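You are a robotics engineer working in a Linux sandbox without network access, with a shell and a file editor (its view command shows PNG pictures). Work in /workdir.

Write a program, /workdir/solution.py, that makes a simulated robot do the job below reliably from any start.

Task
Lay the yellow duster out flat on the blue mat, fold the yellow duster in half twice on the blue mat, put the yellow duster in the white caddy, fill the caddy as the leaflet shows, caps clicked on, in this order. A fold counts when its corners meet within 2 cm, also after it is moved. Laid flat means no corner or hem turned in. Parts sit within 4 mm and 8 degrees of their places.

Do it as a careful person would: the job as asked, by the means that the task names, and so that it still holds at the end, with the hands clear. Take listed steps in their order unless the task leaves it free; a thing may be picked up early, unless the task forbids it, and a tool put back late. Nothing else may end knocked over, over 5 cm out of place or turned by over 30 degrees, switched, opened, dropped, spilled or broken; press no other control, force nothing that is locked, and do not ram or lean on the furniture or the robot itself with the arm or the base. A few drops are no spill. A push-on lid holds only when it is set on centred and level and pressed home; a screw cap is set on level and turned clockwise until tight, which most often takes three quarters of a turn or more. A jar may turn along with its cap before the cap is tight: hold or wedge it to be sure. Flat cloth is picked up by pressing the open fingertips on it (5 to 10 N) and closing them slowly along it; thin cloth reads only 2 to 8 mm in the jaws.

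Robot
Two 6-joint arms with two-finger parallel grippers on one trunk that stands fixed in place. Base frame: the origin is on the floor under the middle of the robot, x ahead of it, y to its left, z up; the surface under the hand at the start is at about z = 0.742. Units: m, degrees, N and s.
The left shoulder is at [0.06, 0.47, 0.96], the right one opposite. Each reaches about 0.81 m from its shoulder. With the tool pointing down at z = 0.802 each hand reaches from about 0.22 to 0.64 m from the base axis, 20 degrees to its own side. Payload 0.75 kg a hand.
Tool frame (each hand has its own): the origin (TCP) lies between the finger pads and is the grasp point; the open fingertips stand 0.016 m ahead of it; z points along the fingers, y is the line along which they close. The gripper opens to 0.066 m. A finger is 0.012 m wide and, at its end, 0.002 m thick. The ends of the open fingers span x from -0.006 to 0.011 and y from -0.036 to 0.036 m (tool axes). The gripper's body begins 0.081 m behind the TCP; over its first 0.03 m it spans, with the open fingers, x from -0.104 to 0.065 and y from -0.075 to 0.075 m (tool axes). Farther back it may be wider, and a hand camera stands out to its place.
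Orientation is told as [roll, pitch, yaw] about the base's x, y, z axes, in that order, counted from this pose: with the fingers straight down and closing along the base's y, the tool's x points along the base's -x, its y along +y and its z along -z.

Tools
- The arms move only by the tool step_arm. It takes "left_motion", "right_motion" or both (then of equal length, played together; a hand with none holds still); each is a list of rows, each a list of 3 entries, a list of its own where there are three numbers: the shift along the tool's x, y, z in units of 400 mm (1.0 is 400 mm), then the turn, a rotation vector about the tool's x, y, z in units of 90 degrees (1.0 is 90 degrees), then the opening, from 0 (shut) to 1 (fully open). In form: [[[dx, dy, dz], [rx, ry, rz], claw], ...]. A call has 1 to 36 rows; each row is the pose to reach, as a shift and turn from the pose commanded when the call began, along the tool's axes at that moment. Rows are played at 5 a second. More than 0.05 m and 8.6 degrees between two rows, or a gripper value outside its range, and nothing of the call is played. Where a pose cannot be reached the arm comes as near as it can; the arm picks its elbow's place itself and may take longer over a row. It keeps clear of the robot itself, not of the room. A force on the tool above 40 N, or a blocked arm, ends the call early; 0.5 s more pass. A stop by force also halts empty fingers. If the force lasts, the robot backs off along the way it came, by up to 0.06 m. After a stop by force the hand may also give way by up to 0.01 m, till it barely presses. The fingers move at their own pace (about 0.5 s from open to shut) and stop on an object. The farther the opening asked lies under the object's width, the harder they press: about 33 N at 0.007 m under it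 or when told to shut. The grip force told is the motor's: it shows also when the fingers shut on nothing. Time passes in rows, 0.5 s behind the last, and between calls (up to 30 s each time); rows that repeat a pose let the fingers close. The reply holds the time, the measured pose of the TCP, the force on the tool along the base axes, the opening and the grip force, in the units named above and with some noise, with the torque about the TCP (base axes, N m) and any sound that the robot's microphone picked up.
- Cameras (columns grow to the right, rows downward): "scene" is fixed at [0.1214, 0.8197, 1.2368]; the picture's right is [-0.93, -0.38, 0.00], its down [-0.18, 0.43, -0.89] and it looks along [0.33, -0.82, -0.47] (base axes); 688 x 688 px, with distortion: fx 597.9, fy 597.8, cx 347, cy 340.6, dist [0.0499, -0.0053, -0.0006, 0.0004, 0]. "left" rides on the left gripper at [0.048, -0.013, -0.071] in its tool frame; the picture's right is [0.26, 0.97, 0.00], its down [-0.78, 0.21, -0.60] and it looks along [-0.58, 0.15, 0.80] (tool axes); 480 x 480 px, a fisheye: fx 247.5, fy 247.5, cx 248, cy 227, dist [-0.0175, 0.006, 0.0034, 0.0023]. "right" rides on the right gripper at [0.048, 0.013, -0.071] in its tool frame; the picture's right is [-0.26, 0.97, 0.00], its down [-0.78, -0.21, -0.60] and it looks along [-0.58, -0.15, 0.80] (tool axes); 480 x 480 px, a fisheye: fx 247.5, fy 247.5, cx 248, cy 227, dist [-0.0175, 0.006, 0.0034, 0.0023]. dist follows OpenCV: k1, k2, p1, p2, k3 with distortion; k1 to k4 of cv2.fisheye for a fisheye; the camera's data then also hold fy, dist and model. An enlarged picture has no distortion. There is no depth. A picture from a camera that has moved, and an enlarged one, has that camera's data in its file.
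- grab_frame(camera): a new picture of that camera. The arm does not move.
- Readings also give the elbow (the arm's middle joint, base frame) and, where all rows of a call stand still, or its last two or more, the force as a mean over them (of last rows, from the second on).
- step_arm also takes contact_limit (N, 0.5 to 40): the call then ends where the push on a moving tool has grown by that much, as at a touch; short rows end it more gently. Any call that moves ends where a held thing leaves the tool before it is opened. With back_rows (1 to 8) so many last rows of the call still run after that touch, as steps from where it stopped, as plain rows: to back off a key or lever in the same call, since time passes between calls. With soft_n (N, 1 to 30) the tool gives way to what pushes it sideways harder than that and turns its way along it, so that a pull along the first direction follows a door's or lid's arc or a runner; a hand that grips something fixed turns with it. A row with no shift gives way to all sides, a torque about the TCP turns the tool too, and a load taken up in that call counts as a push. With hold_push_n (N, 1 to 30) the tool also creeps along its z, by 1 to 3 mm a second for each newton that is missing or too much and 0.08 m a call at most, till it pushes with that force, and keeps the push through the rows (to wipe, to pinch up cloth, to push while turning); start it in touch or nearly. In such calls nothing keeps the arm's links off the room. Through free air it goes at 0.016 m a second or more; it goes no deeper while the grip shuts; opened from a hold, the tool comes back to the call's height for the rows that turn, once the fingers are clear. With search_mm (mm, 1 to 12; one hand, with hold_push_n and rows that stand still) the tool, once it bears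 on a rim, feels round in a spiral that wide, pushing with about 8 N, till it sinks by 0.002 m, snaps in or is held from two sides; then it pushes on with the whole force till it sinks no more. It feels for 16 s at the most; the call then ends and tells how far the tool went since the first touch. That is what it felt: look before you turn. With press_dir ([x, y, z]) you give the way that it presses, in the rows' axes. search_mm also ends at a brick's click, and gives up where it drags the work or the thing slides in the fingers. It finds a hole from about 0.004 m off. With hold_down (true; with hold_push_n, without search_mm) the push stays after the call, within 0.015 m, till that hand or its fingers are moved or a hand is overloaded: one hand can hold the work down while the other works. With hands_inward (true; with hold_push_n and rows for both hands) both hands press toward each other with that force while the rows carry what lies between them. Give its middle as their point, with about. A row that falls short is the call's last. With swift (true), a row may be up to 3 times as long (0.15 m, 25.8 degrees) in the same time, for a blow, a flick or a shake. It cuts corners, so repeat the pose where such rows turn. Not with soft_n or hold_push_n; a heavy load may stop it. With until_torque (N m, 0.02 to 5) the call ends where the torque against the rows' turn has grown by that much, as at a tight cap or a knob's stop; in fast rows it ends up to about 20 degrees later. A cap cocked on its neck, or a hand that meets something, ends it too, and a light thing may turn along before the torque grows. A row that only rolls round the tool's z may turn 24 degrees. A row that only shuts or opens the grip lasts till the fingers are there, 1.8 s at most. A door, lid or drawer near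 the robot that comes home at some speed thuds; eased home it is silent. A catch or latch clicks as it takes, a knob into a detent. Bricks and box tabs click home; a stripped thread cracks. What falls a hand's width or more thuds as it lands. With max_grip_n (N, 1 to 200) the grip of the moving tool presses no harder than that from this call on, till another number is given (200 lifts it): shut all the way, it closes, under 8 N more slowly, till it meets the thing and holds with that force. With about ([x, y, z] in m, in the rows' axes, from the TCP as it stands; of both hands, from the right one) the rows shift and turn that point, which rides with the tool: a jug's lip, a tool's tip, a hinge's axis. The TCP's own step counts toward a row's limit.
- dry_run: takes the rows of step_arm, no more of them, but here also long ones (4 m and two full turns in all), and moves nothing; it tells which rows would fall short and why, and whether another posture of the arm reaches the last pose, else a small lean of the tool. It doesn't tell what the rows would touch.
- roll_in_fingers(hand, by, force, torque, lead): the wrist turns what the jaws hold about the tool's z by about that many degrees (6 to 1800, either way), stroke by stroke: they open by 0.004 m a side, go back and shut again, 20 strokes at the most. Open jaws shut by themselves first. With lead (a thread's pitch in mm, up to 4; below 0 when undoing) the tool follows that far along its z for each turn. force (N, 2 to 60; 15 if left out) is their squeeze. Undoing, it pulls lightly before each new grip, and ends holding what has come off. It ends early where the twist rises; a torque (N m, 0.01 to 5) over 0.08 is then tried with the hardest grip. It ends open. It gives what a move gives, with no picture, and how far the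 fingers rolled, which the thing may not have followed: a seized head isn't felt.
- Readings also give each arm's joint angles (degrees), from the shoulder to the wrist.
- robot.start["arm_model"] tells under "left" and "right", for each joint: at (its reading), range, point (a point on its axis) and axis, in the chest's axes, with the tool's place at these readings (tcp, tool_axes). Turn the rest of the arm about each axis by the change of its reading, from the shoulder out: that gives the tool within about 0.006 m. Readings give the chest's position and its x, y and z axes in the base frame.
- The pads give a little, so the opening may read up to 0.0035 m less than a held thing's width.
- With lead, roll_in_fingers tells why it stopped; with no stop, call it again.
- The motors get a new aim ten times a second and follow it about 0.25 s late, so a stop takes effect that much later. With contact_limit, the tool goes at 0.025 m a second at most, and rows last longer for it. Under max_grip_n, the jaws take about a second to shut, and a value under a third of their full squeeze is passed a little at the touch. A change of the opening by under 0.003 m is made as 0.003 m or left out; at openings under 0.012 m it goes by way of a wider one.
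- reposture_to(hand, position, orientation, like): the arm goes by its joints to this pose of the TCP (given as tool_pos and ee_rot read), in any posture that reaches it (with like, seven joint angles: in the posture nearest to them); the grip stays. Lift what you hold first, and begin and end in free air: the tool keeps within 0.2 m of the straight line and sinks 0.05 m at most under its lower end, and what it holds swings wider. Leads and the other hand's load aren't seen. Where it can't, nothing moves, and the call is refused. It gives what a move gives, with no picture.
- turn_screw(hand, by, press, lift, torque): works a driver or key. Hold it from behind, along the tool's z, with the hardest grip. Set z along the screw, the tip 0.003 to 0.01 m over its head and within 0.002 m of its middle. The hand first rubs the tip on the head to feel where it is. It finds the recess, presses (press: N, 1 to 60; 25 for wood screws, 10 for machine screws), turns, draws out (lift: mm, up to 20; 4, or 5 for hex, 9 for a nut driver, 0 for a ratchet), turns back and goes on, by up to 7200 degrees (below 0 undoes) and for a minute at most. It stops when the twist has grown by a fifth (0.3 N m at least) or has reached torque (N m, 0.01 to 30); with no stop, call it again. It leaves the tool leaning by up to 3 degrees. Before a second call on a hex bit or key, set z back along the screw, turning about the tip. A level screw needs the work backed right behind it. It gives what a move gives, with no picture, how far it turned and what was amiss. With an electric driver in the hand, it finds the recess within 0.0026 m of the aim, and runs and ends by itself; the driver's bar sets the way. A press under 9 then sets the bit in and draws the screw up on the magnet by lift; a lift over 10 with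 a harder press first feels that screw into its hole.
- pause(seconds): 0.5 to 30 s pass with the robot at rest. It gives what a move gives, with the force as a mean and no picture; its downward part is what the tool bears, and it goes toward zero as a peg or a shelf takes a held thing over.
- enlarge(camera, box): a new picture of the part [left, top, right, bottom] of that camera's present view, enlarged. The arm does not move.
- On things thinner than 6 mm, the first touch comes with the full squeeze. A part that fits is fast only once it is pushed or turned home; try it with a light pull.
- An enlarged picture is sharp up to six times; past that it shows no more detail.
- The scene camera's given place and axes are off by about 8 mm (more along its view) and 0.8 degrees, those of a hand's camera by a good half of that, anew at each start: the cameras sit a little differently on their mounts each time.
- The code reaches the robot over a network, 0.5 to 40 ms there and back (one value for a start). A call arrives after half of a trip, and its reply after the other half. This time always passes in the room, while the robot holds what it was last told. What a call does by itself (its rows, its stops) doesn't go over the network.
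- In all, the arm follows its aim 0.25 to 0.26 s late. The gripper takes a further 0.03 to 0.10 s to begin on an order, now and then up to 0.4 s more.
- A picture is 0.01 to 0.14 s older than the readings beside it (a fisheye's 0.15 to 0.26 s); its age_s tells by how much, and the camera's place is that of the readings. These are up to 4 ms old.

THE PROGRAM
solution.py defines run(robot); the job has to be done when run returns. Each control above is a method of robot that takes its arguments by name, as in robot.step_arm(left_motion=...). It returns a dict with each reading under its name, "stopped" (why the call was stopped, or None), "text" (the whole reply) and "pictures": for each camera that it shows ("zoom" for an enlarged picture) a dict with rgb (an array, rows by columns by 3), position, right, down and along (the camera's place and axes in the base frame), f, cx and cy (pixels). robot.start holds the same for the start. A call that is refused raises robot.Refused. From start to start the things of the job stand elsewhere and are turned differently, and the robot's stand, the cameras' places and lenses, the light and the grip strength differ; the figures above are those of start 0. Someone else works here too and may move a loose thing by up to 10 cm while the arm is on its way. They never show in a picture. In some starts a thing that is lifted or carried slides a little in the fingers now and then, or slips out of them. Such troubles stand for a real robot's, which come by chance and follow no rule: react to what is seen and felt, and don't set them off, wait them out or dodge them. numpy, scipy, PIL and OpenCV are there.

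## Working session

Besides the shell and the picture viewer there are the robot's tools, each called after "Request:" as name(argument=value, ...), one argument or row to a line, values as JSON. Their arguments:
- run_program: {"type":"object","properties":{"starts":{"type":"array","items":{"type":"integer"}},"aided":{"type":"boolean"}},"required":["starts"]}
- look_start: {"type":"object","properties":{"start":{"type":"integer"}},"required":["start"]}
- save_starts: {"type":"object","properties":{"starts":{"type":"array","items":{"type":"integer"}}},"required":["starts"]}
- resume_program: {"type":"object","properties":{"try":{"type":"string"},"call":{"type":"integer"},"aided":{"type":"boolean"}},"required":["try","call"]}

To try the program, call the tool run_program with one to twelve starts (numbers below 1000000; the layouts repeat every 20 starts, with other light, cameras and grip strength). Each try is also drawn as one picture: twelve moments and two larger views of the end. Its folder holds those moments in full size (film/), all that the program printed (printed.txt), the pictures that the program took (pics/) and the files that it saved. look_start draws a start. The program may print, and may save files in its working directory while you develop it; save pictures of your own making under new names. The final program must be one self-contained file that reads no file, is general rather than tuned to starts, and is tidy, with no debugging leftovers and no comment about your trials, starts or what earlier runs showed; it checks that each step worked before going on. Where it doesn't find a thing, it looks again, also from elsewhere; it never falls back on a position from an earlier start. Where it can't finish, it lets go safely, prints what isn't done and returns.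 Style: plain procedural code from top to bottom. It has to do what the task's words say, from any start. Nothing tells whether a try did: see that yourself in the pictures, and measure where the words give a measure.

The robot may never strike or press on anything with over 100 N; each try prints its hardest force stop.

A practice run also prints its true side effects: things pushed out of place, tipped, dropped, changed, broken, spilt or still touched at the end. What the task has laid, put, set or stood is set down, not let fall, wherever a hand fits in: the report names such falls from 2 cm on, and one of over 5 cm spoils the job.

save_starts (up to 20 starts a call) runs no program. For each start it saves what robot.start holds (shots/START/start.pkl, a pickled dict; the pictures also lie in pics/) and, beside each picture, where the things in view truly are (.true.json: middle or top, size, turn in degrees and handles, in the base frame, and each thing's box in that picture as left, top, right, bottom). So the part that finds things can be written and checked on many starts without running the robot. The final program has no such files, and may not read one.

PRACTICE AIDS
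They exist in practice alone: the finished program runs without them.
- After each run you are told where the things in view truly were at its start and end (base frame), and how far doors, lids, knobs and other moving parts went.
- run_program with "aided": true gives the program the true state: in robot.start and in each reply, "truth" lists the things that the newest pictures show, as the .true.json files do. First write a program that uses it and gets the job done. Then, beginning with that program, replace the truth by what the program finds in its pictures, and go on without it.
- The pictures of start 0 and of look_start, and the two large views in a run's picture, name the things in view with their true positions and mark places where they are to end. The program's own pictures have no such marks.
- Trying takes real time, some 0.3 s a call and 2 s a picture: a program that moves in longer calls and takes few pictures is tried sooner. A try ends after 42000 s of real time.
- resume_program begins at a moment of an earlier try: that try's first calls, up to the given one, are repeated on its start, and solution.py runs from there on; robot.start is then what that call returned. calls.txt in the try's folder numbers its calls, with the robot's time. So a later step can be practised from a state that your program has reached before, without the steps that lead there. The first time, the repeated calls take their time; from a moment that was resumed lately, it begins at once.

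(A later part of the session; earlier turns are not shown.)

```bash
cd /workdir; cat src/f_clear.py src/h_clothdo.py src/m_main.py
```

```text
# ---------------------------------------------------------------- keeping clear

# The parts are round. Their shapes as (height, radius), and their colours with the heights between which these show (mm).
SHAPES = {"bottle": [(0, 15.7), (20, 15.7), (60, 15.7), (74, 15.7), (75, 15), (75, 10), (88, 10), (92, 7), (92, 6), (101, 6)],
          "tube": [(0, 12.7), (22, 12.7), (58, 12.7), (71, 12.7), (72, 12), (72, 9.6), (78.5, 9.6), (82, 8.3)],
          "brush": [(0, 8.6), (25, 8.6), (45, 8.6), (45, 7.5), (56, 7.5), (76, 10.7), (86, 7)],
          "blower": [(0, 20.7), (25, 20.7), (25, 15), (38, 20.8), (48, 21.9), (56, 21.3), (70, 17), (78, 11), (83, 4.5), (115, 1.7)],
          "bottle cap": [(0, 13.3), (29.4, 13.3), (30, 12.7)],
          "tube cap": [(0, 13.3), (14.6, 13.3), (15.2, 12.7)]}
COLOURS = {"bottle": ("teal", (0, 20), (60, 75)), "tube": ("orange", (0, 22), (58, 82)), "brush": ("red", (0, 45)),
           "blower": ("red", (25, 83)), "bottle cap": ("teal", (0, 30)), "tube cap": ("orange", (0, 16))}
PARTS = {name: (max(r for _, r in shape) / 1000, shape[-1][0] / 1000) for name, shape in SHAPES.items()}      # radius and height


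def part_balls(name, place):
    radius, height = PARTS[name]
    return np.array([[*(place[0] + z * place[1]), radius + 0.002] for z in np.arange(height - 0.6 * radius, 0, -radius)])


def fixed_balls():
    """Balls along the edge of the robot's own platform, and over the face of the leaflet behind the mat."""
    x, y = S["mat"][0] + MAT_HALF[0], S["mat"][1]
    return np.array([[0.13, across, 0.80, 0.045] for across in np.arange(-0.6, 0.61, 0.04)]
                    + [[x + 0.045 + 0.55 * z, y + across, TABLE_Z + z, 0.025] for across in np.arange(-0.16, 0.161, 0.04) for z in np.arange(0, 0.2, 0.035)])


def obstacles():
    """Balls that fill out what is fixed, the parts and the caddy's walls."""
    balls = [fixed_balls()] + [part_balls(name, place) for name, place in S["parts"].items()]
    if "caddy" in S:
        rim = caddy_point([[-0.102, 0.102], [0.165, 0.102], [0.165, -0.102], [-0.102, -0.102], [-0.102, 0.102]])
        balls.append([[p[0], p[1], 0.759, 0.012] for a, b in zip(rim, rim[1:]) for p in np.linspace(a, b, 16)])
    return np.vstack(balls)


def caddy_point(local):
    """From the caddy's own plan, whose origin is the middle of the tray, to the base frame."""
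    return S["caddy"][:2] + np.asarray(local, float) @ turn_z(S["caddy"][2])[:2, :2].T


def room_gap(goal):
    return gap(hand_balls(*goal), obstacles())


def way_gap(ways):
    """The least gap between the two arms as they follow equally long lists of waypoints from where they are."""
    ways = {hand: [S["aim"][hand]] + ways.get(hand, []) for hand in HANDS}
    legs = max(len(way) for way in ways.values()) - 1
    ways = {hand: way + [way[-1]] * (legs + 1 - len(way)) for hand, way in ways.items()}
    return min(arms_gap(*[blend(ways[hand][i], ways[hand][i + 1], t) for hand in HANDS])
               for i in range(legs) for t in (0.2, 0.4, 0.6, 0.8, 1.0))


def raised(goal, by):
    return goal[0] + by * UP, goal[1], goal[2]


def pulled_in(hand, p, R, margin=0.01):
    """The nearest point to p, toward the shoulder, that the hand reaches with these axes."""
    for _ in range(60):
        if norm(p - 0.2 * R[:, 2] - S["shoulder"][hand]) < ARM_SPAN - margin:
            break
        p = p - 0.005 * at_height(direction(bearing(hand, p)), 0)
    return p


def glide(hand, start, end):
    """Waypoints from one pose to another along which the joints move evenly, so that the wrist never straightens and flips."""
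    a, b = inverse(hand, *start[:2]), inverse(hand, *end[:2])
    points = []
    for t in (0.25, 0.5, 0.75):
        straight = blend(start, end, t)
        p, R = forward(hand, a + t * (b - a))[:2]
        points.append(straight if reachable(hand, *straight[:2]) else (at_height(p, max(p[2], straight[0][2])), R, straight[2]))
    return points + [end]


def travel(goals, hold=0):
    """Take hands to a pose, or a list of them, by way of a height that clears the table's things, and clear of each other."""
    def way(hand, back):
        rest = goals[hand] if isinstance(goals[hand], list) else [goals[hand]]
        points = []
        for p, R, opening in (S["aim"][hand], rest[0]):
            p = at_height(p, max(p[2], 0.895)) - back * at_height(direction(bearing(hand, p)), 0)
            while inverse(hand, p, R)[4] < np.radians(10) and p[2] < 1.1:
                p = p + 0.01 * UP
            points.append((pulled_in(hand, p, R, 0), R, opening))
        return points[:1] + glide(hand, *points) + rest

    for attempt in range(2):
        for hand in S["adrift"] & set(goals):
            move({hand: way(hand, 0)[0]})
            find_track(hand)
        for back in (0.0, 0.06, 0.12, 0.18):
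            ways = {hand: way(hand, back) for hand in goals}
            if way_gap(ways) > 0.012:
                break
        if not move(ways, hold=hold):
            return


# ---------------------------------------------------------------- handling the duster

V = {}  #DBG
CLOTH_GRIP = 18
LAYER = 0.0013
STROKING = 0.01                          # how far the fingers are open for a stroke


def tips_at(xy, z, R, opening):
    return tcp_for(at_height(xy, z), R), R, opening


def yaw_of(R):
    """The heading of a tool, apart from its lean."""
    axis = np.cross(R[:, 2], -UP)
    upright = rotvec(unit(axis) * np.arccos(np.clip(-R[2, 2], -1, 1))) @ R
    return angle_of(-upright[:, 0])


def pinch_options(hand, xy, ridge, opening, strict=1.0, wish=None, slides=()):
    """Poses for a pinch at xy whose ridge runs about along a heading, as (cost, pose), the cheapest first.

    The fingers catch best when they lean. They can also make the given slides from there."""
    options, room = [], obstacles()
    toward, ground = bearing(hand, xy), ground_at(xy)
    shifts = [np.zeros(3)] + [at_height(slide, 0) for slide in slides]
    for off in np.r_[-90:270:15, -7.5, 7.5, 172.5, 187.5]:
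        heading = toward + wrap(ridge + off - toward)
        least = least_tilt(hand, [at_height(xy, ground + z) + shift for z in (0.01, 0.06) for shift in shifts], heading, 50, 0.006)
        for tilt in [] if least is None else sorted({max(least, tilt) for tilt in (0, 12, 18, 24, 27, 30, 36, 42)}):
            p, R, _ = goal = tips_at(xy, ground + 0.0055 * np.sin(np.radians(tilt)) - 0.001, facing(heading, tilt), opening)
            clear = min(gap(fine_balls(p + shift, R, opening), room) for shift in shifts + [0.04 * UP])
            if clear > 0.002 and all(reachable(hand, p + shift, R) for shift in shifts):
                cost = strict * (wrap(off, 180) / 25) ** 2 + ((tilt - 18) / (40 if tilt > 18 else 14)) ** 2 + 2 * max(0, 1 - clear / 0.025) ** 2
                options.append((cost + (wrap(heading - (toward if wish is None else wish)) / 90) ** 2, goal))
    return sorted(options, key=lambda option: option[0])


def corner_options(hand, at, inward, inset, opening, strict=1.0, wish=None, slides=()):
    """The fingers straddle the corner and fold it along its bisector, from which it springs flat again."""
    return pinch_options(hand, at + inset * inward, angle_of(inward), opening, strict, wish, slides)


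def pair_poses(options):
    """The cheapest choice of an option for each hand that keeps the arms apart, as (cost, poses), or None."""
    if len(options) < 2:
        return next(((cost, {hand: goal}) for hand in options for cost, goal in options[hand]), None)
    balls = {hand: [arm_balls(hand, *goal) for _, goal in options[hand][:60]] for hand in HANDS}
    pairs = sorted((options["left"][i][0] + options["right"][j][0], i, j)
                   for i in range(len(balls["left"])) for j in range(len(balls["right"])))
    for cost, i, j in pairs:
        if gap(balls["left"][i], balls["right"][j]) > 0.016:
            return cost, {"left": options["left"][i][1], "right": options["right"][j][1]}
    return None


def slid(goal, by):
    return goal[0] + at_height(by, 0), goal[1], goal[2]


def shifted(hands, shifts):
    return {hand: slid(S["aim"][hand], shifts[hand]) for hand in hands}


def press_down(goals, force):
    """From just above, bring the fingertips to bear. Tells whether that went without a stop."""
    settle(list(goals), 0.002, 1)
    return not move({hand: pressed(hand, goal, force) for hand, goal in goals.items()}, step=0.008)


def nip(goals):
    """Draw the pressing fingertips together."""
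    for _ in range(3):
        set_jaws({hand: 0.0 for hand in goals}, hold=1, max_grip_n=CLOTH_GRIP)
        if all(width(hand) < 0.0008 or S["reply"][hand + "_grip_force"] > 0.7 * CLOTH_GRIP for hand in goals):
            break
    dbg('nip', *[(h[0], round(np.degrees(np.arccos(-g[1][2, 2]))), round(yaw_of(g[1])), width(h), S['reply'][h + '_grip_force'], (miss(h) * 1000).round().tolist()) for h, g in goals.items()])  #DBG


def approach(goals):
    """Take hands to just above their poses, and an idle hand out of the way."""
    ways = {hand: [raised(goal, 0.05), raised(goal, 0.02), raised(goal, 0.011)] for hand, goal in goals.items()}
    if all(norm(S["aim"][hand][0] - way[0][0]) < 0.07 and hand not in S["adrift"] for hand, way in ways.items()):
        move(ways)
    else:
        travel({hand: ways.get(hand, rest_pose(hand)) for hand in HANDS})


def take_up(goals):
    """With the fingertips pressed on it, pinch the duster and lift it a little. Tells whether every hand has cloth; if not, all let go."""
    nip(goals)
    missed = {hand: (*goal[:2], goal[2] + 0.008) for hand, goal in goals.items() if not has_cloth(hand)}
    if missed:
        move({hand: (goal[0] + 0.02 * UP,) for hand, goal in missed.items()}, step=0.02)
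        set_jaws({hand: goal[2] for hand, goal in missed.items()})
        move({hand: raised(goal, 0.011) for hand, goal in missed.items()}, step=0.02)
        press_down(missed, 10)
        nip(missed)
    if all(has_cloth(hand) for hand in goals):
        move({hand: (at_height(S["aim"][hand][0], goal[0][2] + 0.025), goal[1]) for hand, goal in goals.items()}, step=0.02)
    if all(has_cloth(hand) for hand in goals):
        return True
    dbg('MISSED')  #DBG
    let_go(goals)
    return False


def pinch(goals, gives=None):
    """Press the fingertips down, slide them by what the pinch takes up of the cloth, and take the duster up."""
    approach(goals)
    if press_down(goals, 6) and gives:
        move(shifted(goals, gives), step=0.006)
    return take_up(goals)


def unpinch(goals, slides=None):
    """Press the held cloth down and spread the fingers on it, so that the ridge between them lies flat again."""
    shut = {hand: (*goal[:2], 0.0) for hand, goal in goals.items()}
    move({hand: raised(goal, 0.011) for hand, goal in shut.items()}, step=0.01)
    press_down(shut, 4)
    set_jaws({hand: goal[2] for hand, goal in goals.items()}, rows=4, hold=1)
    if slides:
        move(shifted(goals, slides), step=0.006)
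    move({hand: (S["aim"][hand][0] + 0.045 * UP,) for hand in goals}, step=0.02)


def at_most(vector, length):
    return vector * min(1.0, length / (norm(vector) + 1e-9))


def stroke(goals, slides):
    """From just above, slide the uppermost layer of the duster with the fingertips. Friction in the joints may lift them off on the way."""
    if not press_down(goals, 3.5):
        return
    left, touch = dict(slides), {hand: pose(hand)[0][2] for hand in goals}
    for most in (0.006, 0.012, 0.015, 0.015, 0.015):
        before = {hand: pose(hand)[0] for hand in goals if norm(left[hand]) > 0.0018}
        if not before or move({hand: raised(slid(S["aim"][hand], at_most(left[hand], most)), min(0.0, touch[hand] + 0.001 - p[2]))
                               for hand, p in before.items()}, step=0.006):
            break
        for hand, p in before.items():
            left[hand] = left[hand] - (pose(hand)[0] - p)[:2] * (pose(hand)[0][2] < touch[hand] + 0.003)
    dbg('stroked', *[(h[0], (slides[h] * 1000).round().tolist(), (left[h] * 1000).round().tolist(), round((touch[h] - goals[h][0][2]) * 1000), round((pose(h)[0][2] - touch[h]) * 1000)) for h in goals])  #DBG


def lifted_off(goals, height):
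    """The poses at a height straight over where the hands have got to."""
    return {hand: (at_height(pose(hand)[0], goal[0][2] + height), *goal[1:]) for hand, goal in goals.items()}


def has_cloth(hand):
    return 0.0008 < width(hand) < 0.02


def let_go(hands, opening=0.045):
    """Open the fingers and lift them off."""
    set_jaws({h: opening for h in hands})
    move({h: (S["aim"][h][0] - 0.02 * S["aim"][h][1][:, 2] + 0.04 * UP,) for h in hands}, step=0.03)


def holding(hand, xy, height, yaw, lean=10, swing=0.0):
    """A pose with the shut fingertips at xy, so high over the mat, leaning as nearly so far as the reach allows.

    It leans away from the shoulder, or with swing that much more toward the tool's own heading."""
    toward = bearing(hand, xy) + swing * wrap(yaw - bearing(hand, xy), 180)
    steepest = None
    for tilt in sorted(np.arange(0, 66, 2.5), key=lambda tilt: abs(tilt - lean)):
        goal = tips_at(xy, MAT_Z + height, facing(toward, tilt, np.clip(wrap(yaw - toward), -150, 150)), 0.0)
        body = hand_balls(goal[0], goal[1], 0.045)
        if steepest is None or (body[:, 2] - body[:, 3])[body[:, 3] > 0.02].min() > MAT_Z + 0.006:
            if reachable(hand, goal[0], goal[1], 0.008):
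                return goal
            steepest = goal if steepest is None or goal[1][2, 2] > steepest[1][2, 2] else steepest
    if swing > 0:
        return holding(hand, xy, height, yaw, lean, swing - 0.25)
    if norm(xy - S["shoulder"][hand][:2]) < 0.5:
        steepest = tips_at(xy, MAT_Z + height, facing(toward, 0, np.clip(wrap(yaw - toward), -150, 150)), 0.0)
    p = pulled_in(hand, steepest[0], steepest[1], 0)
    if norm(p - steepest[0]) > 0.004: dbg('short', hand, np.round(xy, 3), round(height, 3), norm(p - steepest[0]).round(3))  #DBG
    return p, steepest[1], 0.0


def carry(ways, step=0.04, **options):
    """Take the fingertips through waypoints (xy, height, yaw), leaning the hands apart as far as needed."""
    for lean, swing in ((10, 0), (20, 0), (30, 0), (30, 1), (35, 1), (40, 1), (40, 0.5), (45, 1)):
        poses = {hand: [holding(hand, *point, lean, swing) for point in way] for hand, way in ways.items()}
        if way_gap(poses) > 0.015:
            break
    if lean > 10: dbg('lean', lean, swing, way_gap(poses).round(3))  #DBG
    return move(poses, step=step, **options)


def grip_of(hand):
    """Where the fingertips are meant to be, and the tool's heading."""
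    p, R, _ = S["aim"][hand]
    return (p + R @ TIP)[:2], yaw_of(R)


def line_ways(marks):
    """Waypoints for two hands that hold a line.

    A mark is the line's middle, height, heading (right to left) and length."""
    (left, left_yaw), (right, right_yaw) = grip_of("left"), grip_of("right")
    first = angle_of(left - right)
    return {hand: [(np.asarray(middle) + SIDE[hand] * span / 2 * direction(heading), height, yaw + wrap(heading - first))
                   for middle, height, heading, span in marks] for hand, yaw in zip(HANDS, (left_yaw, right_yaw))}


def hang_up(middle, height, heading, slack=0.0, **options):
    """Lift the held line, turn it and take it to a place."""
    left, right = grip_of("left")[0], grip_of("right")[0]
    start, first = (left + right) / 2, angle_of(left - right)
    return carry(line_ways([(start + t * (middle - start), h * height, first + t * wrap(heading - first), norm(left - right) - slack)
                            for t, h in ((0, 0.4), (0.15, 0.75), (0.4, 1), (0.7, 1), (1, 1))]), **options)


def held_span():
    return norm(grip_of("left")[0] - grip_of("right")[0])


def work_centre():
    """Where the middle of the flat duster is to lie: on the mat, in reach of both hands, and away from the parts."""
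    slack = MAT_HALF - SIDE_LENGTH / 2 - 0.02
    return S["mat"][:2] + np.clip([0.45 - S["mat"][0], -0.015 - 0.4 * max(0.0, S["mat"][:2].sum() - 0.6)], -slack, slack)


def drag_out(hand):
    """Let the duster hang from one hand, then draw it down along the mat's diagonal."""
    side, centre = SIDE[hand], work_centre()
    start = np.array([max(centre[0] - 0.15, S["mat"][0] - 0.18), centre[1] - side * 0.14])
    for reach in np.arange(0.16, 0.0, -0.02):
        end = centre + [0.15, side * reach]
        if room_gap(holding(hand, end, 0.02, bearing(hand, end))) > 0.04:
            break
    here, yaw = grip_of(hand)
    other = {OTHER[hand]: [rest_pose(OTHER[hand])] * 3}
    move({hand: [holding(hand, here, h, yaw + t * wrap(bearing(hand, here) - yaw), 35 * t) for h, t in ((0.15, 0.2), (0.3, 0.6), (0.5, 1))], **other})
    if has_cloth(hand):
        move({hand: holding(hand, start, 0.44, bearing(hand, start), 35)}, hold=2)
        points = [(start + t * (end - start), h) for t, h in ((0.4, 0.24), (0.85, 0.05), (1, 0.022))]
        carry({hand: [(xy, h, bearing(hand, xy)) for xy, h in points]})
    held = has_cloth(hand)
    let_go([hand])
    return held


def stretch(most):
    """Draw the hands apart till the duster is taut between them. Returns their distance then."""
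    def apart(by, **options):
        return move({h: (S["aim"][h][0] + [0, SIDE[h] * by / 2, 0],) for h in HANDS}, **options)

    apart(0.016, step=0.004)
    if most > held_span() and apart(most - held_span(), step=0.005, contact_limit=5):
        dbg('taut', round(held_span(), 3))  #DBG
        for hand in HANDS:
            find_track(hand)
        return held_span() - 0.006
    return held_span()


def lay_down(start, end, height, heading, span, hold=0):
    """Draw the hanging duster down from start to end, with the held line clear of what stands about."""
    room = obstacles()
    for slack, aside in [(slack, aside) for slack in np.arange(0, max(0.001, span - 0.29), 0.02) for aside in (0, 0.012, -0.012, 0.024, -0.024)]:
        ways = line_ways([(start + t * (end - start + [0, aside]), max(0.022, h * height), heading, span - min(1, 1.3 * t) * slack)
                          for t, h in ((0.05, 0.88), (0.45, 0.46), (0.86, 0.11), (1, 0))])
        if span < 0.3 or min(gap(fine_balls(*holding(hand, *point)[:2], 0.045), room) for hand in HANDS for point in ways[hand][1:]) > 0.012:
            break
    carry(ways, step=0.035, hold=hold)
    dbg('laid', round(slack + abs(aside), 3), *[(width(h), (miss(h) * 1000).round().tolist()) for h in HANDS])  #DBG


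def still_held():
    """Tells whether both hands still have the duster. If only one has, that one lays it down."""
    holders = [hand for hand in HANDS if has_cloth(hand)]
    if len(holders) < 2:
        dbg('LOST', holders)  #DBG
        let_go([hand for hand in HANDS if hand not in holders])
    if len(holders) == 1:
        drag_out(holders[0])
    return len(holders) == 2


# ---------------------------------------------------------------- the job


def withdraw():
    """Set down what a hand may still hold, and take both hands clear."""
    for hand in HANDS:
        if S["aim"][hand][2] == 0 and width(hand) > 0.0008:
            move({hand: (at_height(pose(hand)[0], MAT_Z + 0.015),)}, step=0.01, contact_limit=10)
            let_go([hand], JAW)
    travel({hand: rest_pose(hand) for hand in HANDS})


def run(robot):
    begin(robot)
    try:
        views = calibrate()
        heap = describe_cloth(views) or find_cloth(S["mat"][:2])
        find_caddy()
        search_parts(list(SHAPES))
        clear_mat(views, heap["centre"])
        stow_duster(find_cloth(heap["centre"]))
        S["duster stowed"] = True
        checkpoint('duster')  #DBG
        find_caddy()
        fill_caddy()
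        print("The folded duster and the kit are in the caddy.")
    except (GiveUp, robot.Refused) as trouble:
        left = ["duster"] * ("duster stowed" not in S) + [name for name in SHAPES if name not in S["stowed"]]
        print("Stopped: %s. Not in place: %s." % (trouble, ", ".join(left)))
    withdraw()
    mark('END')  #DBG
```

```bash
cd /workdir; cat src/i_unfold.py; cat dev/e18.py; cat dev/e19.py; cat dev/queue.txt
```

```text
# ---------------------------------------------------------------- laying the duster out

PATIENCE = 3600                          # after so many seconds the duster is not opened out any more


def by_nearness(corners):
    """The near and the far corners of a quadrangle, each by the hand on its side."""
    turns = [np.roll(corners, -i, 0) for i in range(4)]
    near_left, near_right, far_right, far_left = max(turns, key=lambda c: unit(c[2] + c[3] - c[0] - c[1])[0])
    return {"left": near_left, "right": near_right}, {"left": far_left, "right": far_right}


def is_corner(cloth, point):
    return any(norm(tip["at"] - point) < 0.011 and 60 < tip["angle"] < 112 for tip in cloth["tips"])


def is_hem(cloth, a, b, shortest, straight=0.022):
    return is_corner(cloth, a) and is_corner(cloth, b) and shortest < norm(a - b) < SIDE_LENGTH + 0.02 and bulge(cloth["outline"], a, b) < straight


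def is_flat(cloth):
    corners = cloth["corners"]
    return cloth["share"] > 0.98 and all(is_hem(cloth, a, b, 0.299, 0.012) for a, b in zip(corners, np.roll(corners, 1, 0)))


def is_nearly_flat(cloth):
    corners = cloth["corners"]
    return cloth["share"] > 0.9 and all(norm(a - b) > 0.27 and bulge(cloth["outline"], a, b) < 0.026 for a, b in zip(corners, np.roll(corners, 1, 0)))


def fetch(cloth, toward, attempt):
    """Take the duster by one corner, if it can be the farthest toward a direction, and drag it out on the mat."""
    inset, opening = ((0.022, 0.04), (0.032, 0.05), (0.045, 0.04))[attempt % 3]
    tips = sorted(cloth["tips"], key=lambda tip: 0.0006 * max(0, tip["angle"] - 110) - tip["at"] @ toward)
    for tip in tips + [dict(at=cloth["centre"], inward=-toward)]:
        hands = sorted(HANDS, key=lambda hand: SIDE[hand] * (-0.08 - tip["at"][1]))
        for hand in hands if (tip["at"] + inset * tip["inward"])[0] > S["mat"][0] - MAT_HALF[0] + 0.01 else []:
            for _, goal in corner_options(hand, tip["at"], tip["inward"], inset, opening, 0.3)[:1]:
                snap(cloth, {hand: goal}, 'fetch')  #DBG
                return pinch({hand: goal}) and drag_out(hand)
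    return False


def promise(cloth, a, b, kite):
    """How well the duster should open when it hangs from two tips. What hung lowest last time lies nearest, and is a true corner."""
    length = norm(a["at"] - b["at"])
    sharp = np.prod([np.interp(tip["angle"], [100, 140], [1, 0.5]) for tip in (a, b)])
    if kite:
        return np.exp((length - 0.4) / 0.05) * sharp
    lowest = min(a["at"][0], b["at"][0]) - cloth["outline"][:, 0].min()
    return (sharp * np.exp(-((length - 0.295) / 0.07) ** 2) * np.interp(lowest, [0.01, 0.1], [1, 0.6])
            * np.interp(bulge(cloth["outline"], a["at"], b["at"]), [0.01, 0.06], [1, 0.4]))


def best_pair(cloth, kite, attempt):
    """Poses with which to take the duster by the two tips that promise most, or None.

    Where two corners may lie on each other, the pinch is set back so that it takes the upper one alone."""
    pairs = [(promise(cloth, left, right, kite), left, right) for left in cloth["tips"] for right in cloth["tips"]
             if norm(left["at"] - right["at"]) > 0.15 and abs(wrap(angle_of(left["at"] - right["at"]) - 90)) < 100]
    best = None
    for worth, left, right in sorted(pairs, key=lambda pair: -pair[0]):
        if best is not None and worth < best[0]:
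            break
        skew, options = wrap(angle_of(left["at"] - right["at"]) - 90), {}
        for hand, tip in zip(HANDS, (left, right)):
            doubled = not kite and cloth["share"] < 0.7 and tip["angle"] > 72
            inset, opening = (((0.038, 0.036), (0.055, 0.04), (0.022, 0.036)) if doubled else ((0.025, 0.044), (0.035, 0.05), (0.02, 0.044)))[attempt % 3]
            options[hand] = corner_options(hand, tip["at"], tip["inward"], inset, opening, 0.3, skew - SIDE[hand] * 35)
        found = pair_poses(options)
        if found and (best is None or worth * (1 - 0.03 * found[0]) > best[0]):
            best = worth * (1 - 0.03 * found[0]), found[1]


def spread_away(goals):
    """Lift the duster by two points and lay it down away from the robot; aslant if it hangs by its diagonal."""
    centre = work_centre()
    near = np.array([max(0.27, centre[0] - 0.21), centre[1]])
    if not pinch(goals):
        return False
    hang_up(near, 0.33, 90, 0.02)
    if not still_held():
        return False
    span = stretch(0.39)
    if span < 0.325:
        lay_down(near, centre + [0.15, 0], 0.33, 90, span)
    else:
        carry(line_ways([(near + [0.01, 0.04], 0.27, 62, span)]))
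        lay_down(near + [0.01, 0.04], np.array([centre[0] + 0.07, S["mat"][1] - 0.005]), 0.27, 62, span)
    let_go(HANDS)
    return True


def near_corner_poses(corners, inset, opening, gives=None):
    near, far = by_nearness(corners)
    inward = {h: unit(unit(far[h] - near[h]) + unit(near[OTHER[h]] - near[h])) for h in HANDS}
    found = pair_poses({h: corner_options(h, near[h] + (gives[h] if gives else 0), inward[h], inset, opening, 3) for h in HANDS})
    return found and found[1]


def square_at(centre, turn=0.0):
    return centre + SIDE_LENGTH / 2 * np.array([[-1, -1], [1, -1], [1, 1], [-1, 1]]) @ turn_z(turn)[:2, :2].T


def spread_toward(cloth, attempt):
    """Lift the duster by its near corners, lay it down toward the robot and spread the corners out again."""
    inset, opening, give = 0.018 + 0.004 * (attempt % 2), 0.032 + 0.006 * (attempt % 2), 0.003
    centre, near = work_centre(), by_nearness(cloth["corners"])[0]
    goals = near_corner_poses(cloth["corners"], inset, opening)
    ends = near_corner_poses(square_at(centre), inset, opening, {h: np.array([0, -SIDE[h] * give]) for h in HANDS})
    snap(cloth, goals, 'toward')  #DBG
    if not goals or not ends or not pinch(goals, {h: (give + 0.002) * unit(near[OTHER[h]] - near[h]) for h in HANDS}):
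        return False
    far = np.array([min(centre[0] + 0.21, 0.69), centre[1]])
    span = SIDE_LENGTH - inset * 2 ** 0.5 - 2 * give
    hang_up(far, 0.32, 90, held_span() - span)
    if not still_held():
        return False
    lay_down(far, centre + [inset / 2 ** 0.5 - SIDE_LENGTH / 2 + 0.008, 0], 0.32, 90, span)
    unpinch(ends, {h: np.array([-0.004, SIDE[h] * (give + 0.005)]) for h in HANDS})
    return True


def iron(points, inward, pulls):
    """Skim out over two points of the hem, to knock flat what stands up there, and on the way pull them out."""
    options, runs = {}, {}
    for hand in HANDS:
        for runs[hand] in np.outer([-0.026, -0.014, 0.0], inward[hand]):
            options[hand] = corner_options(hand, points[hand], inward[hand], 0.028, STROKING, 0, None, [0.03 * inward[hand], pulls[hand] + runs[hand]])
            if options[hand]:
                break
    found = pair_poses({hand: options[hand] for hand in HANDS if options[hand]})
    dbg('iron', found and list(found[1]), *[(pulls[h] * 1000).round().tolist() for h in HANDS])  #DBG
    if found:
        goals = {h: raised(goal, 0.002) for h, goal in found[1].items()}
        approach({h: slid(goal, 0.03 * inward[h]) for h, goal in goals.items()})
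        move({h: [raised(slid(goal, 0.025 * inward[h]), 0.004), raised(goal, 0.004)] for h, goal in goals.items()}, step=0.012)
        stroke(goals, pulls)
        move({h: [goal, slid(goal, runs[h]), raised(slid(goal, runs[h]), 0.04)] for h, goal in lifted_off(goals, 0.004).items()}, step=0.012)


def smooth(cloth):
    """Stroke the corners, and the sides if they are drawn in, out to where they lie when the duster is flat."""
    corners, centre = cloth["corners"], cloth["corners"].mean(0)
    ideal = square_at(centre, np.degrees(np.angle(((corners - centre) @ [1, 1j] * 1j ** -np.arange(4)).sum())) + 135)
    (near, far), (ideal_near, ideal_far) = by_nearness(corners), by_nearness(ideal)
    across = {h: unit(ideal_near[OTHER[h]] - ideal_near[h]) for h in HANDS}
    waist = {h: edge_at(cloth, centre, across[h]) for h in HANDS}
    lack = SIDE_LENGTH - norm(waist["left"] - waist["right"])
    if lack > 0.012:
        iron(waist, across, {h: -(lack / 2 + 0.003) * across[h] for h in HANDS})
    for row, ideal_row in ((near, ideal_near), (far, ideal_far)):
        inward = {h: unit(centre - row[h]) for h in HANDS}
        iron(row, inward, {h: at_most(ideal_row[h] - row[h] - 0.004 * inward[h], 0.03) for h in HANDS})


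def lay_flat(cloth, toward):
    """Open the duster out, beginning with its corner that lies toward a direction. Returns what is seen of it when it is flat."""
    last, best, idle, spreads, smoothings = None, 0.0, 0 if cloth["share"] > 0.45 else 9, 0, 0
    for step in range(100):
        near, whole = by_nearness(cloth["corners"])[0], on_mat(cloth["corners"])
        best, idle = (cloth["share"], 0) if last and cloth["share"] > best + 0.08 else (best, idle + (last != "smoothed"))
        dbg('STEP', step, last, round(cloth['share'], 3), (norm(cloth['corners'] - np.roll(cloth['corners'], 1, 0)) * 1000).round().tolist(), [int(is_corner(cloth, c)) for c in cloth['corners']], tgaps()); tcloth('step')  #DBG
        if last == "smoothed" and whole and is_flat(cloth):
            return cloth
        if S["reply"]["t"] > PATIENCE:
            break
        if smoothings < (2 if cloth["share"] < 0.95 else 3) and whole and is_nearly_flat(cloth):
            snap(cloth, {}, 'smooth')  #DBG
            smooth(cloth)
            last, smoothings = "smoothed", smoothings + 1
        elif idle > 5 or not on_mat(cloth["centre"], 0.06):
            last, best, smoothings = "kite" if fetch(cloth, toward, step) else None, 0.0, 0
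            toward = direction(180 + 40 * (step % 3 - 1)) if last else toward
        elif last != "missed" and (cloth["share"] > 0.88 and norm(near["left"] - near["right"]) > 0.28
                                   or cloth["share"] > 0.72 and is_hem(cloth, near["left"], near["right"], 0.285 if last == "laid" else 0.295)):
            last, spreads, smoothings = "spread" if spread_toward(cloth, spreads) else "missed", spreads + 1, 0
        else:
            goals = best_pair(cloth, last == "kite", idle)
            snap(cloth, goals, 'pair')  #DBG
            last, idle, smoothings = ("laid", idle, 0) if goals and spread_away(goals) else (last, idle + 1, 0)
        cloth = find_cloth(work_centre() if last else cloth["centre"])
    raise GiveUp("the duster does not lie flat")
job = run
def round_variant(r): return dict(c_off=[0.001, 0.0025][(start_no() // 20 + r) % 2], peek=1)
def stow_duster(cloth):
    toward = unit([1, -0.35])
    while S["reply"]["t"] < 720:
        cloth, done = fold_twice(lay_flat(cloth, toward))
        if done:
            cloth, done = into_tray(cloth)
        toward = direction(135 if cloth["share"] < 0.4 else 180)
        dbg('VERDICT', done)
    raise GiveUp("time")
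def body(robot):
    global PATIENCE
    PATIENCE = 900
    job(robot)
def body(robot):
    restore(robot, '/workdir/runs/045_start5537/ck_ALIGNED0.pkl'); take_readings(robot.start)
    V.update(c_off=0.003, peek=1, bias=0.0, up=0.008, reopen=0.044, deeper=0.012, force=4, bare=0.008, put=0); V.update(variant())
    cloth = find_cloth(work_centre())
    dbg('ORDER', ORDER); tcloth('ALIGNED')
    C = true_corners(); hem = (C[ORDER[1]] + C[ORDER[2]])[:2] / 2
    folded = second_fold(cloth, hem); cloth = find_cloth(work_centre()); mark('FOLD2', cloth); is_packet(cloth, 0.176)
    if V['put']:
        into_tray(cloth)
ORDER = [2, 3, 0, 1]
dict(reopen=0.028,force=2)
dict(deeper=0,bias=0.0015)
```

```bash
cd /workdir; cat dev/stat31.py; python3 dev/stat31.py '045_*' | tail -40; cat dev/devtools.py | head -120
```

```text
import sys,glob,os,re
sys.path.insert(0,'/workdir/dev')
from sol import *
for pat in sys.argv[1:]:
 for d in sorted(glob.glob('/workdir/runs/'+pat)):
    log,views=load_run(os.path.basename(d))
    for l in log:
        if 'meet the other arm' in l.get('text',''):
            take_readings(l); P={h:(*pose(h),width(h)) for h in HANDS}; Q={h:(*read_pose(h),width(h)) for h in HANDS}
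            A,B=[arm_balls(h,*Q[h]) for h in HANDS]
            D=norm(A[:,None,:3]-B[None,:,:3])-A[:,None,3]-B[None,:,3]; i,j=np.unravel_index(D.argmin(),D.shape)
            print(d[-4:],l['n'],far_hand()[0],'gap true %.0f read %.0f'%(arms_gap(P['left'],P['right'])*1000,D.min()*1000),'balls',i,j,'lean',[round(np.degrees(np.arccos(-P[h][1][2,2]))) for h in HANDS],'d',((P['left'][0]-P['right'][0])*1000).round(),'w',[round(width(h)*1000) for h in HANDS])
5520 161 r gap true 7 read 2 balls 15 21 lean [27, 11] d [-147.   -2.   12.] w [45, 42]
5520 164 r gap true 5 read -2 balls 15 22 lean [27, 12] d [-139.   -3.   10.] w [45, 42]
5520 555 r gap true 13 read 7 balls 15 21 lean [30, 12] d [-148.   -2.   10.] w [44, 44]
5520 558 r gap true 17 read 10 balls 15 21 lean [30, 12] d [-155.   -4.   11.] w [44, 44]
5520 565 r gap true 24 read 17 balls 15 21 lean [30, 12] d [-157.   -2.    1.] w [0, 8]
5520 567 r gap true 22 read 16 balls 15 21 lean [30, 12] d [-156.   -1.    2.] w [52, 8]
5520 572 r gap true 9 read 2 balls 15 21 lean [30, 11] d [-152.   -1.   19.] w [45, 44]
5520 584 r gap true 16 read 10 balls 15 21 lean [30, 12] d [-147.   -5.    5.] w [44, 44]
5520 587 r gap true 15 read 9 balls 15 21 lean [30, 12] d [-146.   -6.    5.] w [44, 44]
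5520 594 r gap true 18 read 12 balls 15 21 lean [30, 12] d [-147.    2.    3.] w [0, 8]
5520 596 r gap true 17 read 12 balls 15 21 lean [30, 12] d [-147.    2.    4.] w [52, 8]
5521 196 l gap true 13 read 19 balls 21 15 lean [12, 30] d [151.   2.  -5.] w [44, 44]
5521 199 l gap true 8 read 14 balls 21 15 lean [12, 30] d [143.   2.  -5.] w [44, 44]
5521 206 l gap true 16 read 22 balls 21 15 lean [12, 30] d [150.   4.   1.] w [9, 0]
5521 208 l gap true 16 read 22 balls 21 15 lean [12, 30] d [150.   3.   1.] w [9, 52]
5521 213 l gap true 0 read 10 balls 20 15 lean [11, 29] d [167.   6. -63.] w [45, 45]
5521 238 l gap true 10 read 16 balls 21 15 lean [12, 30] d [149.  -2.  -6.] w [44, 44]
5521 241 l gap true 7 read 13 balls 21 15 lean [12, 30] d [141.   1.  -5.] w [44, 44]
5521 248 l gap true 20 read 25 balls 21 15 lean [12, 30] d [154.   3.   2.] w [10, 0]
5521 250 l gap true 19 read 25 balls 21 15 lean [12, 30] d [154.   3.   1.] w [10, 52]
5521 255 l gap true 5 read 12 balls 21 15 lean [11, 30] d [157.   1. -25.] w [44, 45]
5521 377 l gap true 11 read 17 balls 21 15 lean [18, 36] d [151.   7.  -7.] w [42, 44]
5521 380 l gap true 3 read 10 balls 21 15 lean [17, 36] d [142.   8. -15.] w [45, 44]
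5523 187 r gap true 15 read 11 balls 15 21 lean [30, 12] d [-152.    1.    1.] w [44, 45]
5526 169 r gap true 10 read 15 balls 15 21 lean [36, 17] d [-148.    0.   12.] w [44, 42]
5526 176 r gap true 13 read 18 balls 15 21 lean [36, 18] d [-151.    1.    7.] w [0, 7]
5526 178 r gap true 12 read 17 balls 15 21 lean [36, 18] d [-151.    1.    8.] w [52, 7]
5528 297 r gap true 10 read 11 balls 15 21 lean [30, 12] d [-144.   -6.   14.] w [44, 42]
5529 167 r gap true 18 read 18 balls 15 21 lean [36, 18] d [-156.    7.    4.] w [0, 9]
5529 169 r gap true 14 read 15 balls 15 21 lean [36, 18] d [-155.    4.    9.] w [52, 9]
5529 351 r gap true 14 read 15 balls 15 21 lean [36, 18] d [-152.   -5.    2.] w [43, 44]
5532 268 l gap true 10 read 7 balls 13 15 lean [12, 27] d [146.  -4.  -9.] w [44, 44]
5532 271 l gap true 9 read 0 balls 12 15 lean [12, 27] d [138.  -5.  -6.] w [44, 44]
5537 405 r gap true 12 read 5 balls 15 22 lean [27, 12] d [-148.   10.    9.] w [44, 44]
5537 408 r gap true 9 read -2 balls 15 12 lean [27, 12] d [-138.    7.    5.] w [44, 44]
5537 593 r gap true 16 read 9 balls 15 21 lean [36, 18] d [-154.   -5.    5.] w [44, 44]
5538 552 l gap true 11 read 4 balls 12 15 lean [13, 27] d [148.   1.  -5.] w [7, 0]

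# ================= development only =================
import os, pickle, time, json, traceback
np.set_printoptions(precision=4, suppress=True, linewidth=170)
DEV = dict(log=[], t0=time.time(), n=0)
def dbg(*a):
    with open('dbg.txt', 'a') as f:
        print('[%d %.0fs]' % (DEV['n'], S['reply']['t'] if 'reply' in S else 0), *a, file=f)
def start_no():
    return int(os.getcwd().split('start')[-1].split('_')[0])
class Spy:
    def __init__(s, robot): s.r = robot; s.start = robot.start; s.Refused = robot.Refused
    def __getattr__(s, name):
        def call(**kw):
            r = getattr(s.r, name)(**kw)
            DEV['n'] += 1
            if r.get('truth'): DEV['truth'] = {**DEV.get('truth', {}), **{t['name'] + ('2' if t['name'] == 'white caddy' and 'centre' in t else ''): t for t in r['truth']}}
            e = {k: v for k, v in r.items() if k not in ('pictures',)}
            e.update(n=DEV['n'], wall=time.time() - DEV['t0'], call=name, kw=kw, aim=dict(S.get('aim', {})), command=dict(S.get('command', {})))
            DEV['log'].append(e)
            if r.get('stopped'): dbg('STOP', r['stopped'])
            for k in r:
                if 'sound' in k or 'heard' in k: dbg('SOUND', k, r[k])
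            return r
        return call
def truth(name): return DEV['truth'][name]
_look = look
def look(camera, around=None):
    v = _look(camera, around)
    v['n'] = DEV['n']
    DEV['log'][-1]['view'] = {k: x for k, x in v.items() if k != 'rgb'}
    DEV['log'][-1]['view']['_live'] = v if 'mat' not in S else None
    return v
def state(): return {k: v for k, v in S.items() if k not in ('robot', 'tables')}
def checkpoint(name):
    pickle.dump((DEV['n'], state()), open('ck_%s.pkl' % name, 'wb')); dbg('CHECKPOINT', name, DEV['n'])
def restore(robot, path):
    n, st = pickle.load(open(path, 'rb')); S.clear(); S.update(st); S['robot'] = robot; DEV['n'] = n; S.setdefault('adrift', set()); S['tables'] = {}
def dev_run(robot, body):
    spy = Spy(robot)
    DEV['truth'] = {t['name'] + ('2' if t['name'] == 'white caddy' and 'centre' in t else ''): t for t in robot.start.get('truth') or []}
    try: body(spy)
    except Exception:
        dbg(traceback.format_exc()); print(traceback.format_exc().strip().split("\n")[-1])
    finally:
        for e in DEV['log']:
            if 'view' in e:
                live = e['view'].pop('_live')
                if live is not None: e['view'].update(p=live['p'], R=live['R'])
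        dbg('wall', round(time.time() - DEV['t0']))
        pickle.dump((DEV['log'], state()), open('log.pkl', 'wb'))
def to_mine(p):
    t = truth('blue mat')['top']; p = np.array(p, float)
    return (p - [t[0], t[1], 0]) @ turn_z(S['mat'][2]).T + [S['mat'][0], S['mat'][1], 0]
def true_corners(): return to_mine(truth('yellow duster')['own_corners'])
def tcloth(tag=''):
    if 'yellow duster' in DEV.get('truth', {}): dbg('T', tag, *tgaps(), ((true_corners() - [0, 0, MAT_Z]) * 1000).round().astype(int).tolist())
def load_run(name):
    import glob
    d = glob.glob('/workdir/runs/' + name)[0]
    log, st = pickle.load(open(d + '/log.pkl', 'rb')); S.clear(); S.update(st); S.setdefault('adrift', set()); S['tables'] = {}
    files = [f for f in sorted(glob.glob(d + '/pics/*.png'), key=lambda f: int(os.path.basename(f).split('_')[0])) if not os.path.basename(f).startswith('000')]
    es = [e for e in log if 'view' in e]
    files = files[len(files) - len(es):] if len(files) > len(es) else files
    for e, f in zip(es, files): e['view']['file'] = f; e['view']['truth'] = e.get('truth')
    return log, [e['view'] for e in es]
def img(v):
    if 'rgb' not in v: v['rgb'] = cv2.imread(v['file'])[..., ::-1].copy()
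    return v
def grid(ims, cols, out='/workdir/v/a.png'):
    h = max(i.shape[0] for i in ims); w = max(i.shape[1] for i in ims)
    ims = [np.pad(i, ((0, h - i.shape[0]), (0, w - i.shape[1]), (0, 0))) for i in ims]
    while len(ims) % cols: ims.append(ims[0] * 0)
    cv2.imwrite(out, np.vstack([np.hstack(ims[i:i + cols]) for i in range(0, len(ims), cols)])[..., ::-1])
def true_parts():
    for n, t in [('bottle', 'screen mist bottle'), ('tube', 'swab tube'), ('brush', 'lens brush'), ('blower', 'air blower'), ('bottle cap', 'bottle cap'), ('tube cap', 'tube cap')]:
        if t in DEV['truth']: S['parts'][n] = (at_height(to_mine(truth(t)['centre']), 0.74), UP)
    m = truth('blue mat')['top']; S['caddy'] = np.r_[to_mine([m[0] - .047, m[1] - .335, 0])[:2], S['mat'][2]]
def plan_image(cloth, marks=(), half=0.25, n=330, centre=None):
    c = cloth['centre'] if centre is None else centre
    xs = c[0] + np.linspace(half, -half, n); ys = c[1] + np.linspace(half, -half, n)
    P = np.stack([*np.meshgrid(xs, ys, indexing='ij'), np.full((n, n), MAT_Z)], -1)
    ims = [sample(v['rgb'], project(v, P)) for v in cloth['views'][:2]]
    im = np.ascontiguousarray(np.where((ims[0].max(2) < 0.6 * ims[-1].max(2))[..., None], ims[-1], ims[0]))
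    px = lambda p: (int(round((c[1] + half - p[1]) / (2 * half) * (n - 1))), int(round((c[0] + half - p[0]) / (2 * half) * (n - 1))))
    for p in cloth['outline'][::3]: cv2.circle(im, px(p), 0, (255, 0, 0), -1)
    for i, t in enumerate(cloth['tips']): cv2.putText(im, str(i), px(t['at'] - 0.015 * t['inward'] + [-.005, .005]), 0, 0.4, (255, 255, 255), 1)
    for p in cloth.get('true', []): cv2.circle(im, px(p), 4, (255, 0, 255) if p[2] > 0.752 else (0, 0, 0), 1)
    for p in marks: cv2.drawMarker(im, px(p), (0, 255, 0), cv2.MARKER_CROSS, 9, 2)
    return im
def tgaps():
    if 'yellow duster' not in DEV.get('truth', {}): return ''
    C = true_corners(); return truth('yellow duster')['lies_open'], np.round([norm(C[i] - C[j]) * 1000 for i, j in ((0, 1), (1, 2), (2, 3), (3, 0), (0, 2), (1, 3))]).astype(int).tolist()
def snap(cloth, marks=(), tag=''):
    marks = [g[0] + g[1] @ TIP for g in marks.values()] if isinstance(marks, dict) else marks or ()
    if 'yellow duster' in DEV.get('truth', {}) and DEV['log'][-1].get('truth') is not None:
        cloth['true'] = true_corners(); cloth['open'] = truth('yellow duster')['lies_open']
    im = plan_image(cloth, marks)
    cv2.putText(im, '%d n%d %s open %s' % (start_no(), DEV['n'], tag, cloth.get('open')), (3, 12), 0, 0.42, (255, 255, 255), 1)
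    cv2.imwrite('snap_%04d.png' % DEV['n'], im[..., ::-1])
    pickle.dump({**{k: x for k, x in cloth.items() if k not in ('views', 'cells')}, 'tag': tag, 'marks': marks,
                 'views': [v['n'] for v in cloth['views']]}, open('cloth_%04d.pkl' % DEV['n'], 'wb'))

TN = {'bottle': 'screen mist bottle', 'tube': 'swab tube', 'brush': 'lens brush', 'blower': 'air blower', 'bottle cap': 'bottle cap', 'tube cap': 'tube cap'}
def off_truth(name, place):
    t = DEV.get('truth', {}).get(TN[name])
    if not t or 'blue mat' not in DEV['truth']: return ''
    return 'err %s tilt %.1f/%s' % (((middle_of(name, place) - to_mine(t['centre'])) * 1000).round(1).tolist(), np.degrees(np.arccos(min(1, place[1][2]))), t.get('tilt'))
def load_truth(log):
    DEV['truth'] = {}
    for l in log:
        for t in l.get('truth') or []: DEV['truth'].setdefault(t['name'] + ('2' if t['name'] == 'white caddy' and 'centre' in t else ''), t)
def true_off(name):
    T = DEV.get('truth', {}); t = T.get(TN[name])
    if not t: return ''
    if name in CAP_ON:
        b = CAP_ON[name][0]; ref = np.array(T[TN[b]]['centre']) + [0, 0, CAP_ON[name][1] - PARTS[b][1] / 2 + PARTS[name][1] / 2]
    else:
        if 'white caddy' not in T: return ''
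        ref = np.array(T['white caddy']['top']) + [WELL_ROW, WELLS[name][0], PARTS[name][1] / 2]
```

```bash
cd /workdir; python3 dev/stat28.py '045_*' | tail -50; cat dev/stat28.py
```

```text
045_5538 l T1-B1:   4, -6   4, -1   9,  2   9,  7 -151, 67 | T2-B2:   1, -6   0, -5   4,-17  -6,-22 -111, -9 | B2-B1 -33, 78 bare [5, 7] w 1.9 4.6 n 1
045_5550 r T1-B1: -10,-10  -9,-14  -5,-13 -15, -3 -68,-15 | T2-B2:   2, -9   2, -5  10, -2  11, -3 -87,-65 | B2-B1   6, 33 bare [17, 8] w 10.5 8.6 n 2
045_5521 l T1-B1:   4, -5   6, -3   8,  1  10,  1   2, -8 | T2-B2:   2, -6   5, -6  12, -1  12, -1   7,  0 | B2-B1  10,  5 bare [5, 7] w 3.4 7.7 n 1
045_5523 r T1-B1:   0, -6   1, -5   6,  0   7,  0   2,  0 | T2-B2:  -2, -6  -4, -8   0, -5   3, -6   4, -9 | B2-B1 -12,  7 bare [3, 7] w 2.8 8.6 n 1
045_5526 r T1-B1:   3, -5   5, -2  17,  0  17, -1   4,-12 | T2-B2:   1, -9   0,-10   7, -5   7, -5   4, -8 | B2-B1 -38,-30 bare [3, 7] w 2.9 7.4 n 2
045_5520 r T1-B1:   5, -7   7, -5   6,  2   6,  2   7, -1 | T2-B2:   3, -7   3, -7   7, -2   9, -2  21, 11 | B2-B1  -3,  0 bare [9] w 2.3 9.0 n 1
045_5522 l T1-B1:   5, -6   4, -6   6,  2   6,  3   9, -7 | T2-B2:  -3,-10  -3, -9   0, -8   0, -8  -6,-11 | B2-B1 -10, 14 bare [6] w 3.1 8.2 n 1
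045_5520 r T1-B1:   5, -4   4, -4  11, -6  11, -6  10,  1 | T2-B2:   2, -5   2, -5   3, -6   6, -8  16,  2 | B2-B1  -2, 12 bare [8] w 2.3 9.0 n 1
045_5522 l T1-B1:   3, -5   2, -1   8,  1   8,  3  10, -1 | T2-B2:   4, -6   2, -7  11, -6  13, -6  15,  4 | B2-B1 -16,  4 bare [4, 10] w 2.3 8.6 n 1
045_5532 l T1-B1:  -2, -3   0,  0   6,  1   7,  2  12, -2 | T2-B2:  -4, -7  -2,-13  15, -4  15, -3  14,  3 | B2-B1   0,  0 bare [0, 5, 7] w 2.6 8.5 n 1
045_5532 l T1-B1:   3, -6   2, -2  10, -4  10, -5  12,  1 | T2-B2:  -6, -9  -5,-10  -2, -9  -3, -9   2, -2 | B2-B1   2,  2 bare [4, 8] w 2.2 7.8 n 1
045_5529 r T1-B1:   8, -8   7, -8  15,-10  15,-10  13, 17 | T2-B2:   0,-11   0, -6   4, -6   5, -5  -4,-10 | B2-B1  -3, 15 bare [6] w 1.6 8.6 n 2
045_5537 r T1-B1:   4, -7   3, -6  10,  0   9, -1  13, -1 | T2-B2:   1, -7   0, -7   8, -6   7, -6  -7,-18 | B2-B1  11,  2 bare [7] w 2.4 8.0 n 1
045_5523 r T1-B1:   4, -6   5, -5  16, -5  17, -6  14,  7 | T2-B2:  -3, -5  -5, -7  -2, -6   0, -8  -7,-19 | B2-B1 -10,  9 bare [3, 6] w 2.8 8.4 n 1
045_5537 r T1-B1:   5, -6   4, -6  12, -5  10, -6  14,  1 | T2-B2:  -1, -6  -1, -5   5, -4   5, -4   6, -4 | B2-B1 -11,  0 bare [8] w 2.4 7.0 n 1
045_5522 l T1-B1:   5, -7   4, -5  11, -5  13, -5  18, -2 | T2-B2:  -3, -6  -4, -7   0, -4   0, -5   2, -5 | B2-B1   2, 13 bare [4, 7] w 2.7 8.6 n 1
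045_5524 r T1-B1:   5, -5   7, -4  13,  0  13, -2  21,  2 | T2-B2:  -1, -8  -1, -8   8, -7   9, -8  18, -5 | B2-B1  21,  4 bare [7] w 1.9 1.5 n 2
045_5528 r T1-B1:   4, -8   3, -1  16, -7  16,-10  21,  4 | T2-B2:   4, -3   2, -3   4, -3  -3,-11 -13, -8 | B2-B1  35, 31 bare [2, 10, 6] w 7.6 8.9 n 1
045_5529 r T1-B1:   4, -6   3, -3  10, -5  11, -6  32, 10 | T2-B2:   1, -6  -2,-10   0,-13  -1,-13   2,-13 | B2-B1   4,  3 bare [5, 8] w 3.2 8.6 n 1
045_5529 r T1-B1:   7, -5   6, -5  14,-10  15,-11  33, 16 | T2-B2:   4, -6   3, -6  14, -4  15, -3  15,-13 | B2-B1 -12,  6 bare [10] w 2.3 7.9 n 1
045_5537 r T1-B1:   7, -6   7, -6  16, -1  13, -3  50, 23 | T2-B2:  -2, -7  -2, -6   4, -7   3, -8  -4,-28 | B2-B1  -1,  0 bare [7] w 2.4 8.8 n 1
045_5538 l T1-B1:  22, -5  22, -4  26,-10  26, -9  65,-17 | T2-B2: -23,-19 -21,-23 -14,-32 -14,-33 -23,-36 | B2-B1  -3,  5 bare [0, 0, 0, 4] w 2.4 4.9 n 2
import sys,glob,os,re
sys.path.insert(0,'/workdir/dev')
from sol import *
rows=[]
for pat in sys.argv[1:]:
 for d in sorted(glob.glob('/workdir/runs/'+pat)):
    log,views=load_run(os.path.basename(d)); load_truth(log); txt=open(d+'/dbg.txt').read().split('\n')
    byn={l['n']:l for l in log}; order=None; cur=None
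    def tc(n):
        while n>0:
            for t in byn[n].get('truth') or []:
                if t['name']=='yellow duster': return (to_mine(t['own_corners'])[order]-[0,0,MAT_Z])*1000
            n-=1
    for i,l in enumerate(txt):
        t=re.match(r'\[(\d+) (\d+)s\] (.*)',l)
        if not t: continue
        n,s,r=t.groups(); n=int(n)
        if r.startswith('ORDER'): order=eval(r[6:]); cur=None
        m=re.match(r'T (\w+) ([\d.]+) (\[[^\]]*\]) (\[\[.*\]\])',r)
        if m and order and m[1]=='ALIGNED': cur=dict(id=d[-13:-10]+'_'+d[-4:],A=np.array(eval(m[4]))[order],bare=[],nips=0,outer=far_hand(),heel=[],n=n)
        if cur is None: continue
        if r.startswith('hem'):
            v=[np.array([float(x) for x in g.split()]) for g in re.findall(r'\[(.*?)\]',r)]; cur['hem'],cur['crease']=v; cur['bare'].append(int(r.split()[-1]))
        if r.startswith('heel'): cur['heel'].append(float(r.split()[1]))
        if r.startswith('nip') and cur['bare']:
            cur['nips']+=1
            k=n
            while 'max_grip_n' in byn[k]['kw']: k-=1
            if cur['nips']==1: cur['pre']=tc(k)
            cur['post']=tc(n)
            for key,j in (('at',k),('shut',n)):
                take_readings(byn[j]); cur[key]={('C' if h==far_hand() else 'N'):(pose(h)[0]+pose(h)[1]@TIP)*1000 for h in HANDS}
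                cur[key+'R']={('C' if h==far_hand() else 'N'):pose(h)[1] for h in HANDS}
            cur['w']={('C' if h==far_hand() else 'N'):width(h)*1000 for h in HANDS}
        if m and m[1] in('lifted','hang','down'): cur[m[1]]=np.array(eval(m[4]))[order]
        if m and m[1]=='FOLD2':
            cur['F']=np.array(eval(m[4]))[order]
            if cur['nips'] and np.ptp(cur['F'][:,1])<200: rows.append(cur)
            cur=None
pickle.dump(rows,open('/workdir/dev/f2.pkl','wb'))
f=lambda v:'%3d,%3d'%(v[0],v[1])
for c in sorted(rows,key=lambda c:c['F'][0,0]-c['F'][1,0]):
    print(c['id'],c['outer'][0],'T1-B1:',*[f(c[k][0]-c[k][1]) if k in c else '   -   ' for k in('A','pre','post','lifted','F')],'| T2-B2:',*[f(c[k][3]-c[k][2]) if k in c else '   -   ' for k in('A','pre','post','lifted','F')],'| B2-B1',f(c['F'][2]-c['F'][1]),'bare',c['bare'],'w %.1f %.1f'%(c['w']['N'],c['w']['C']),'n',c['nips'])
```

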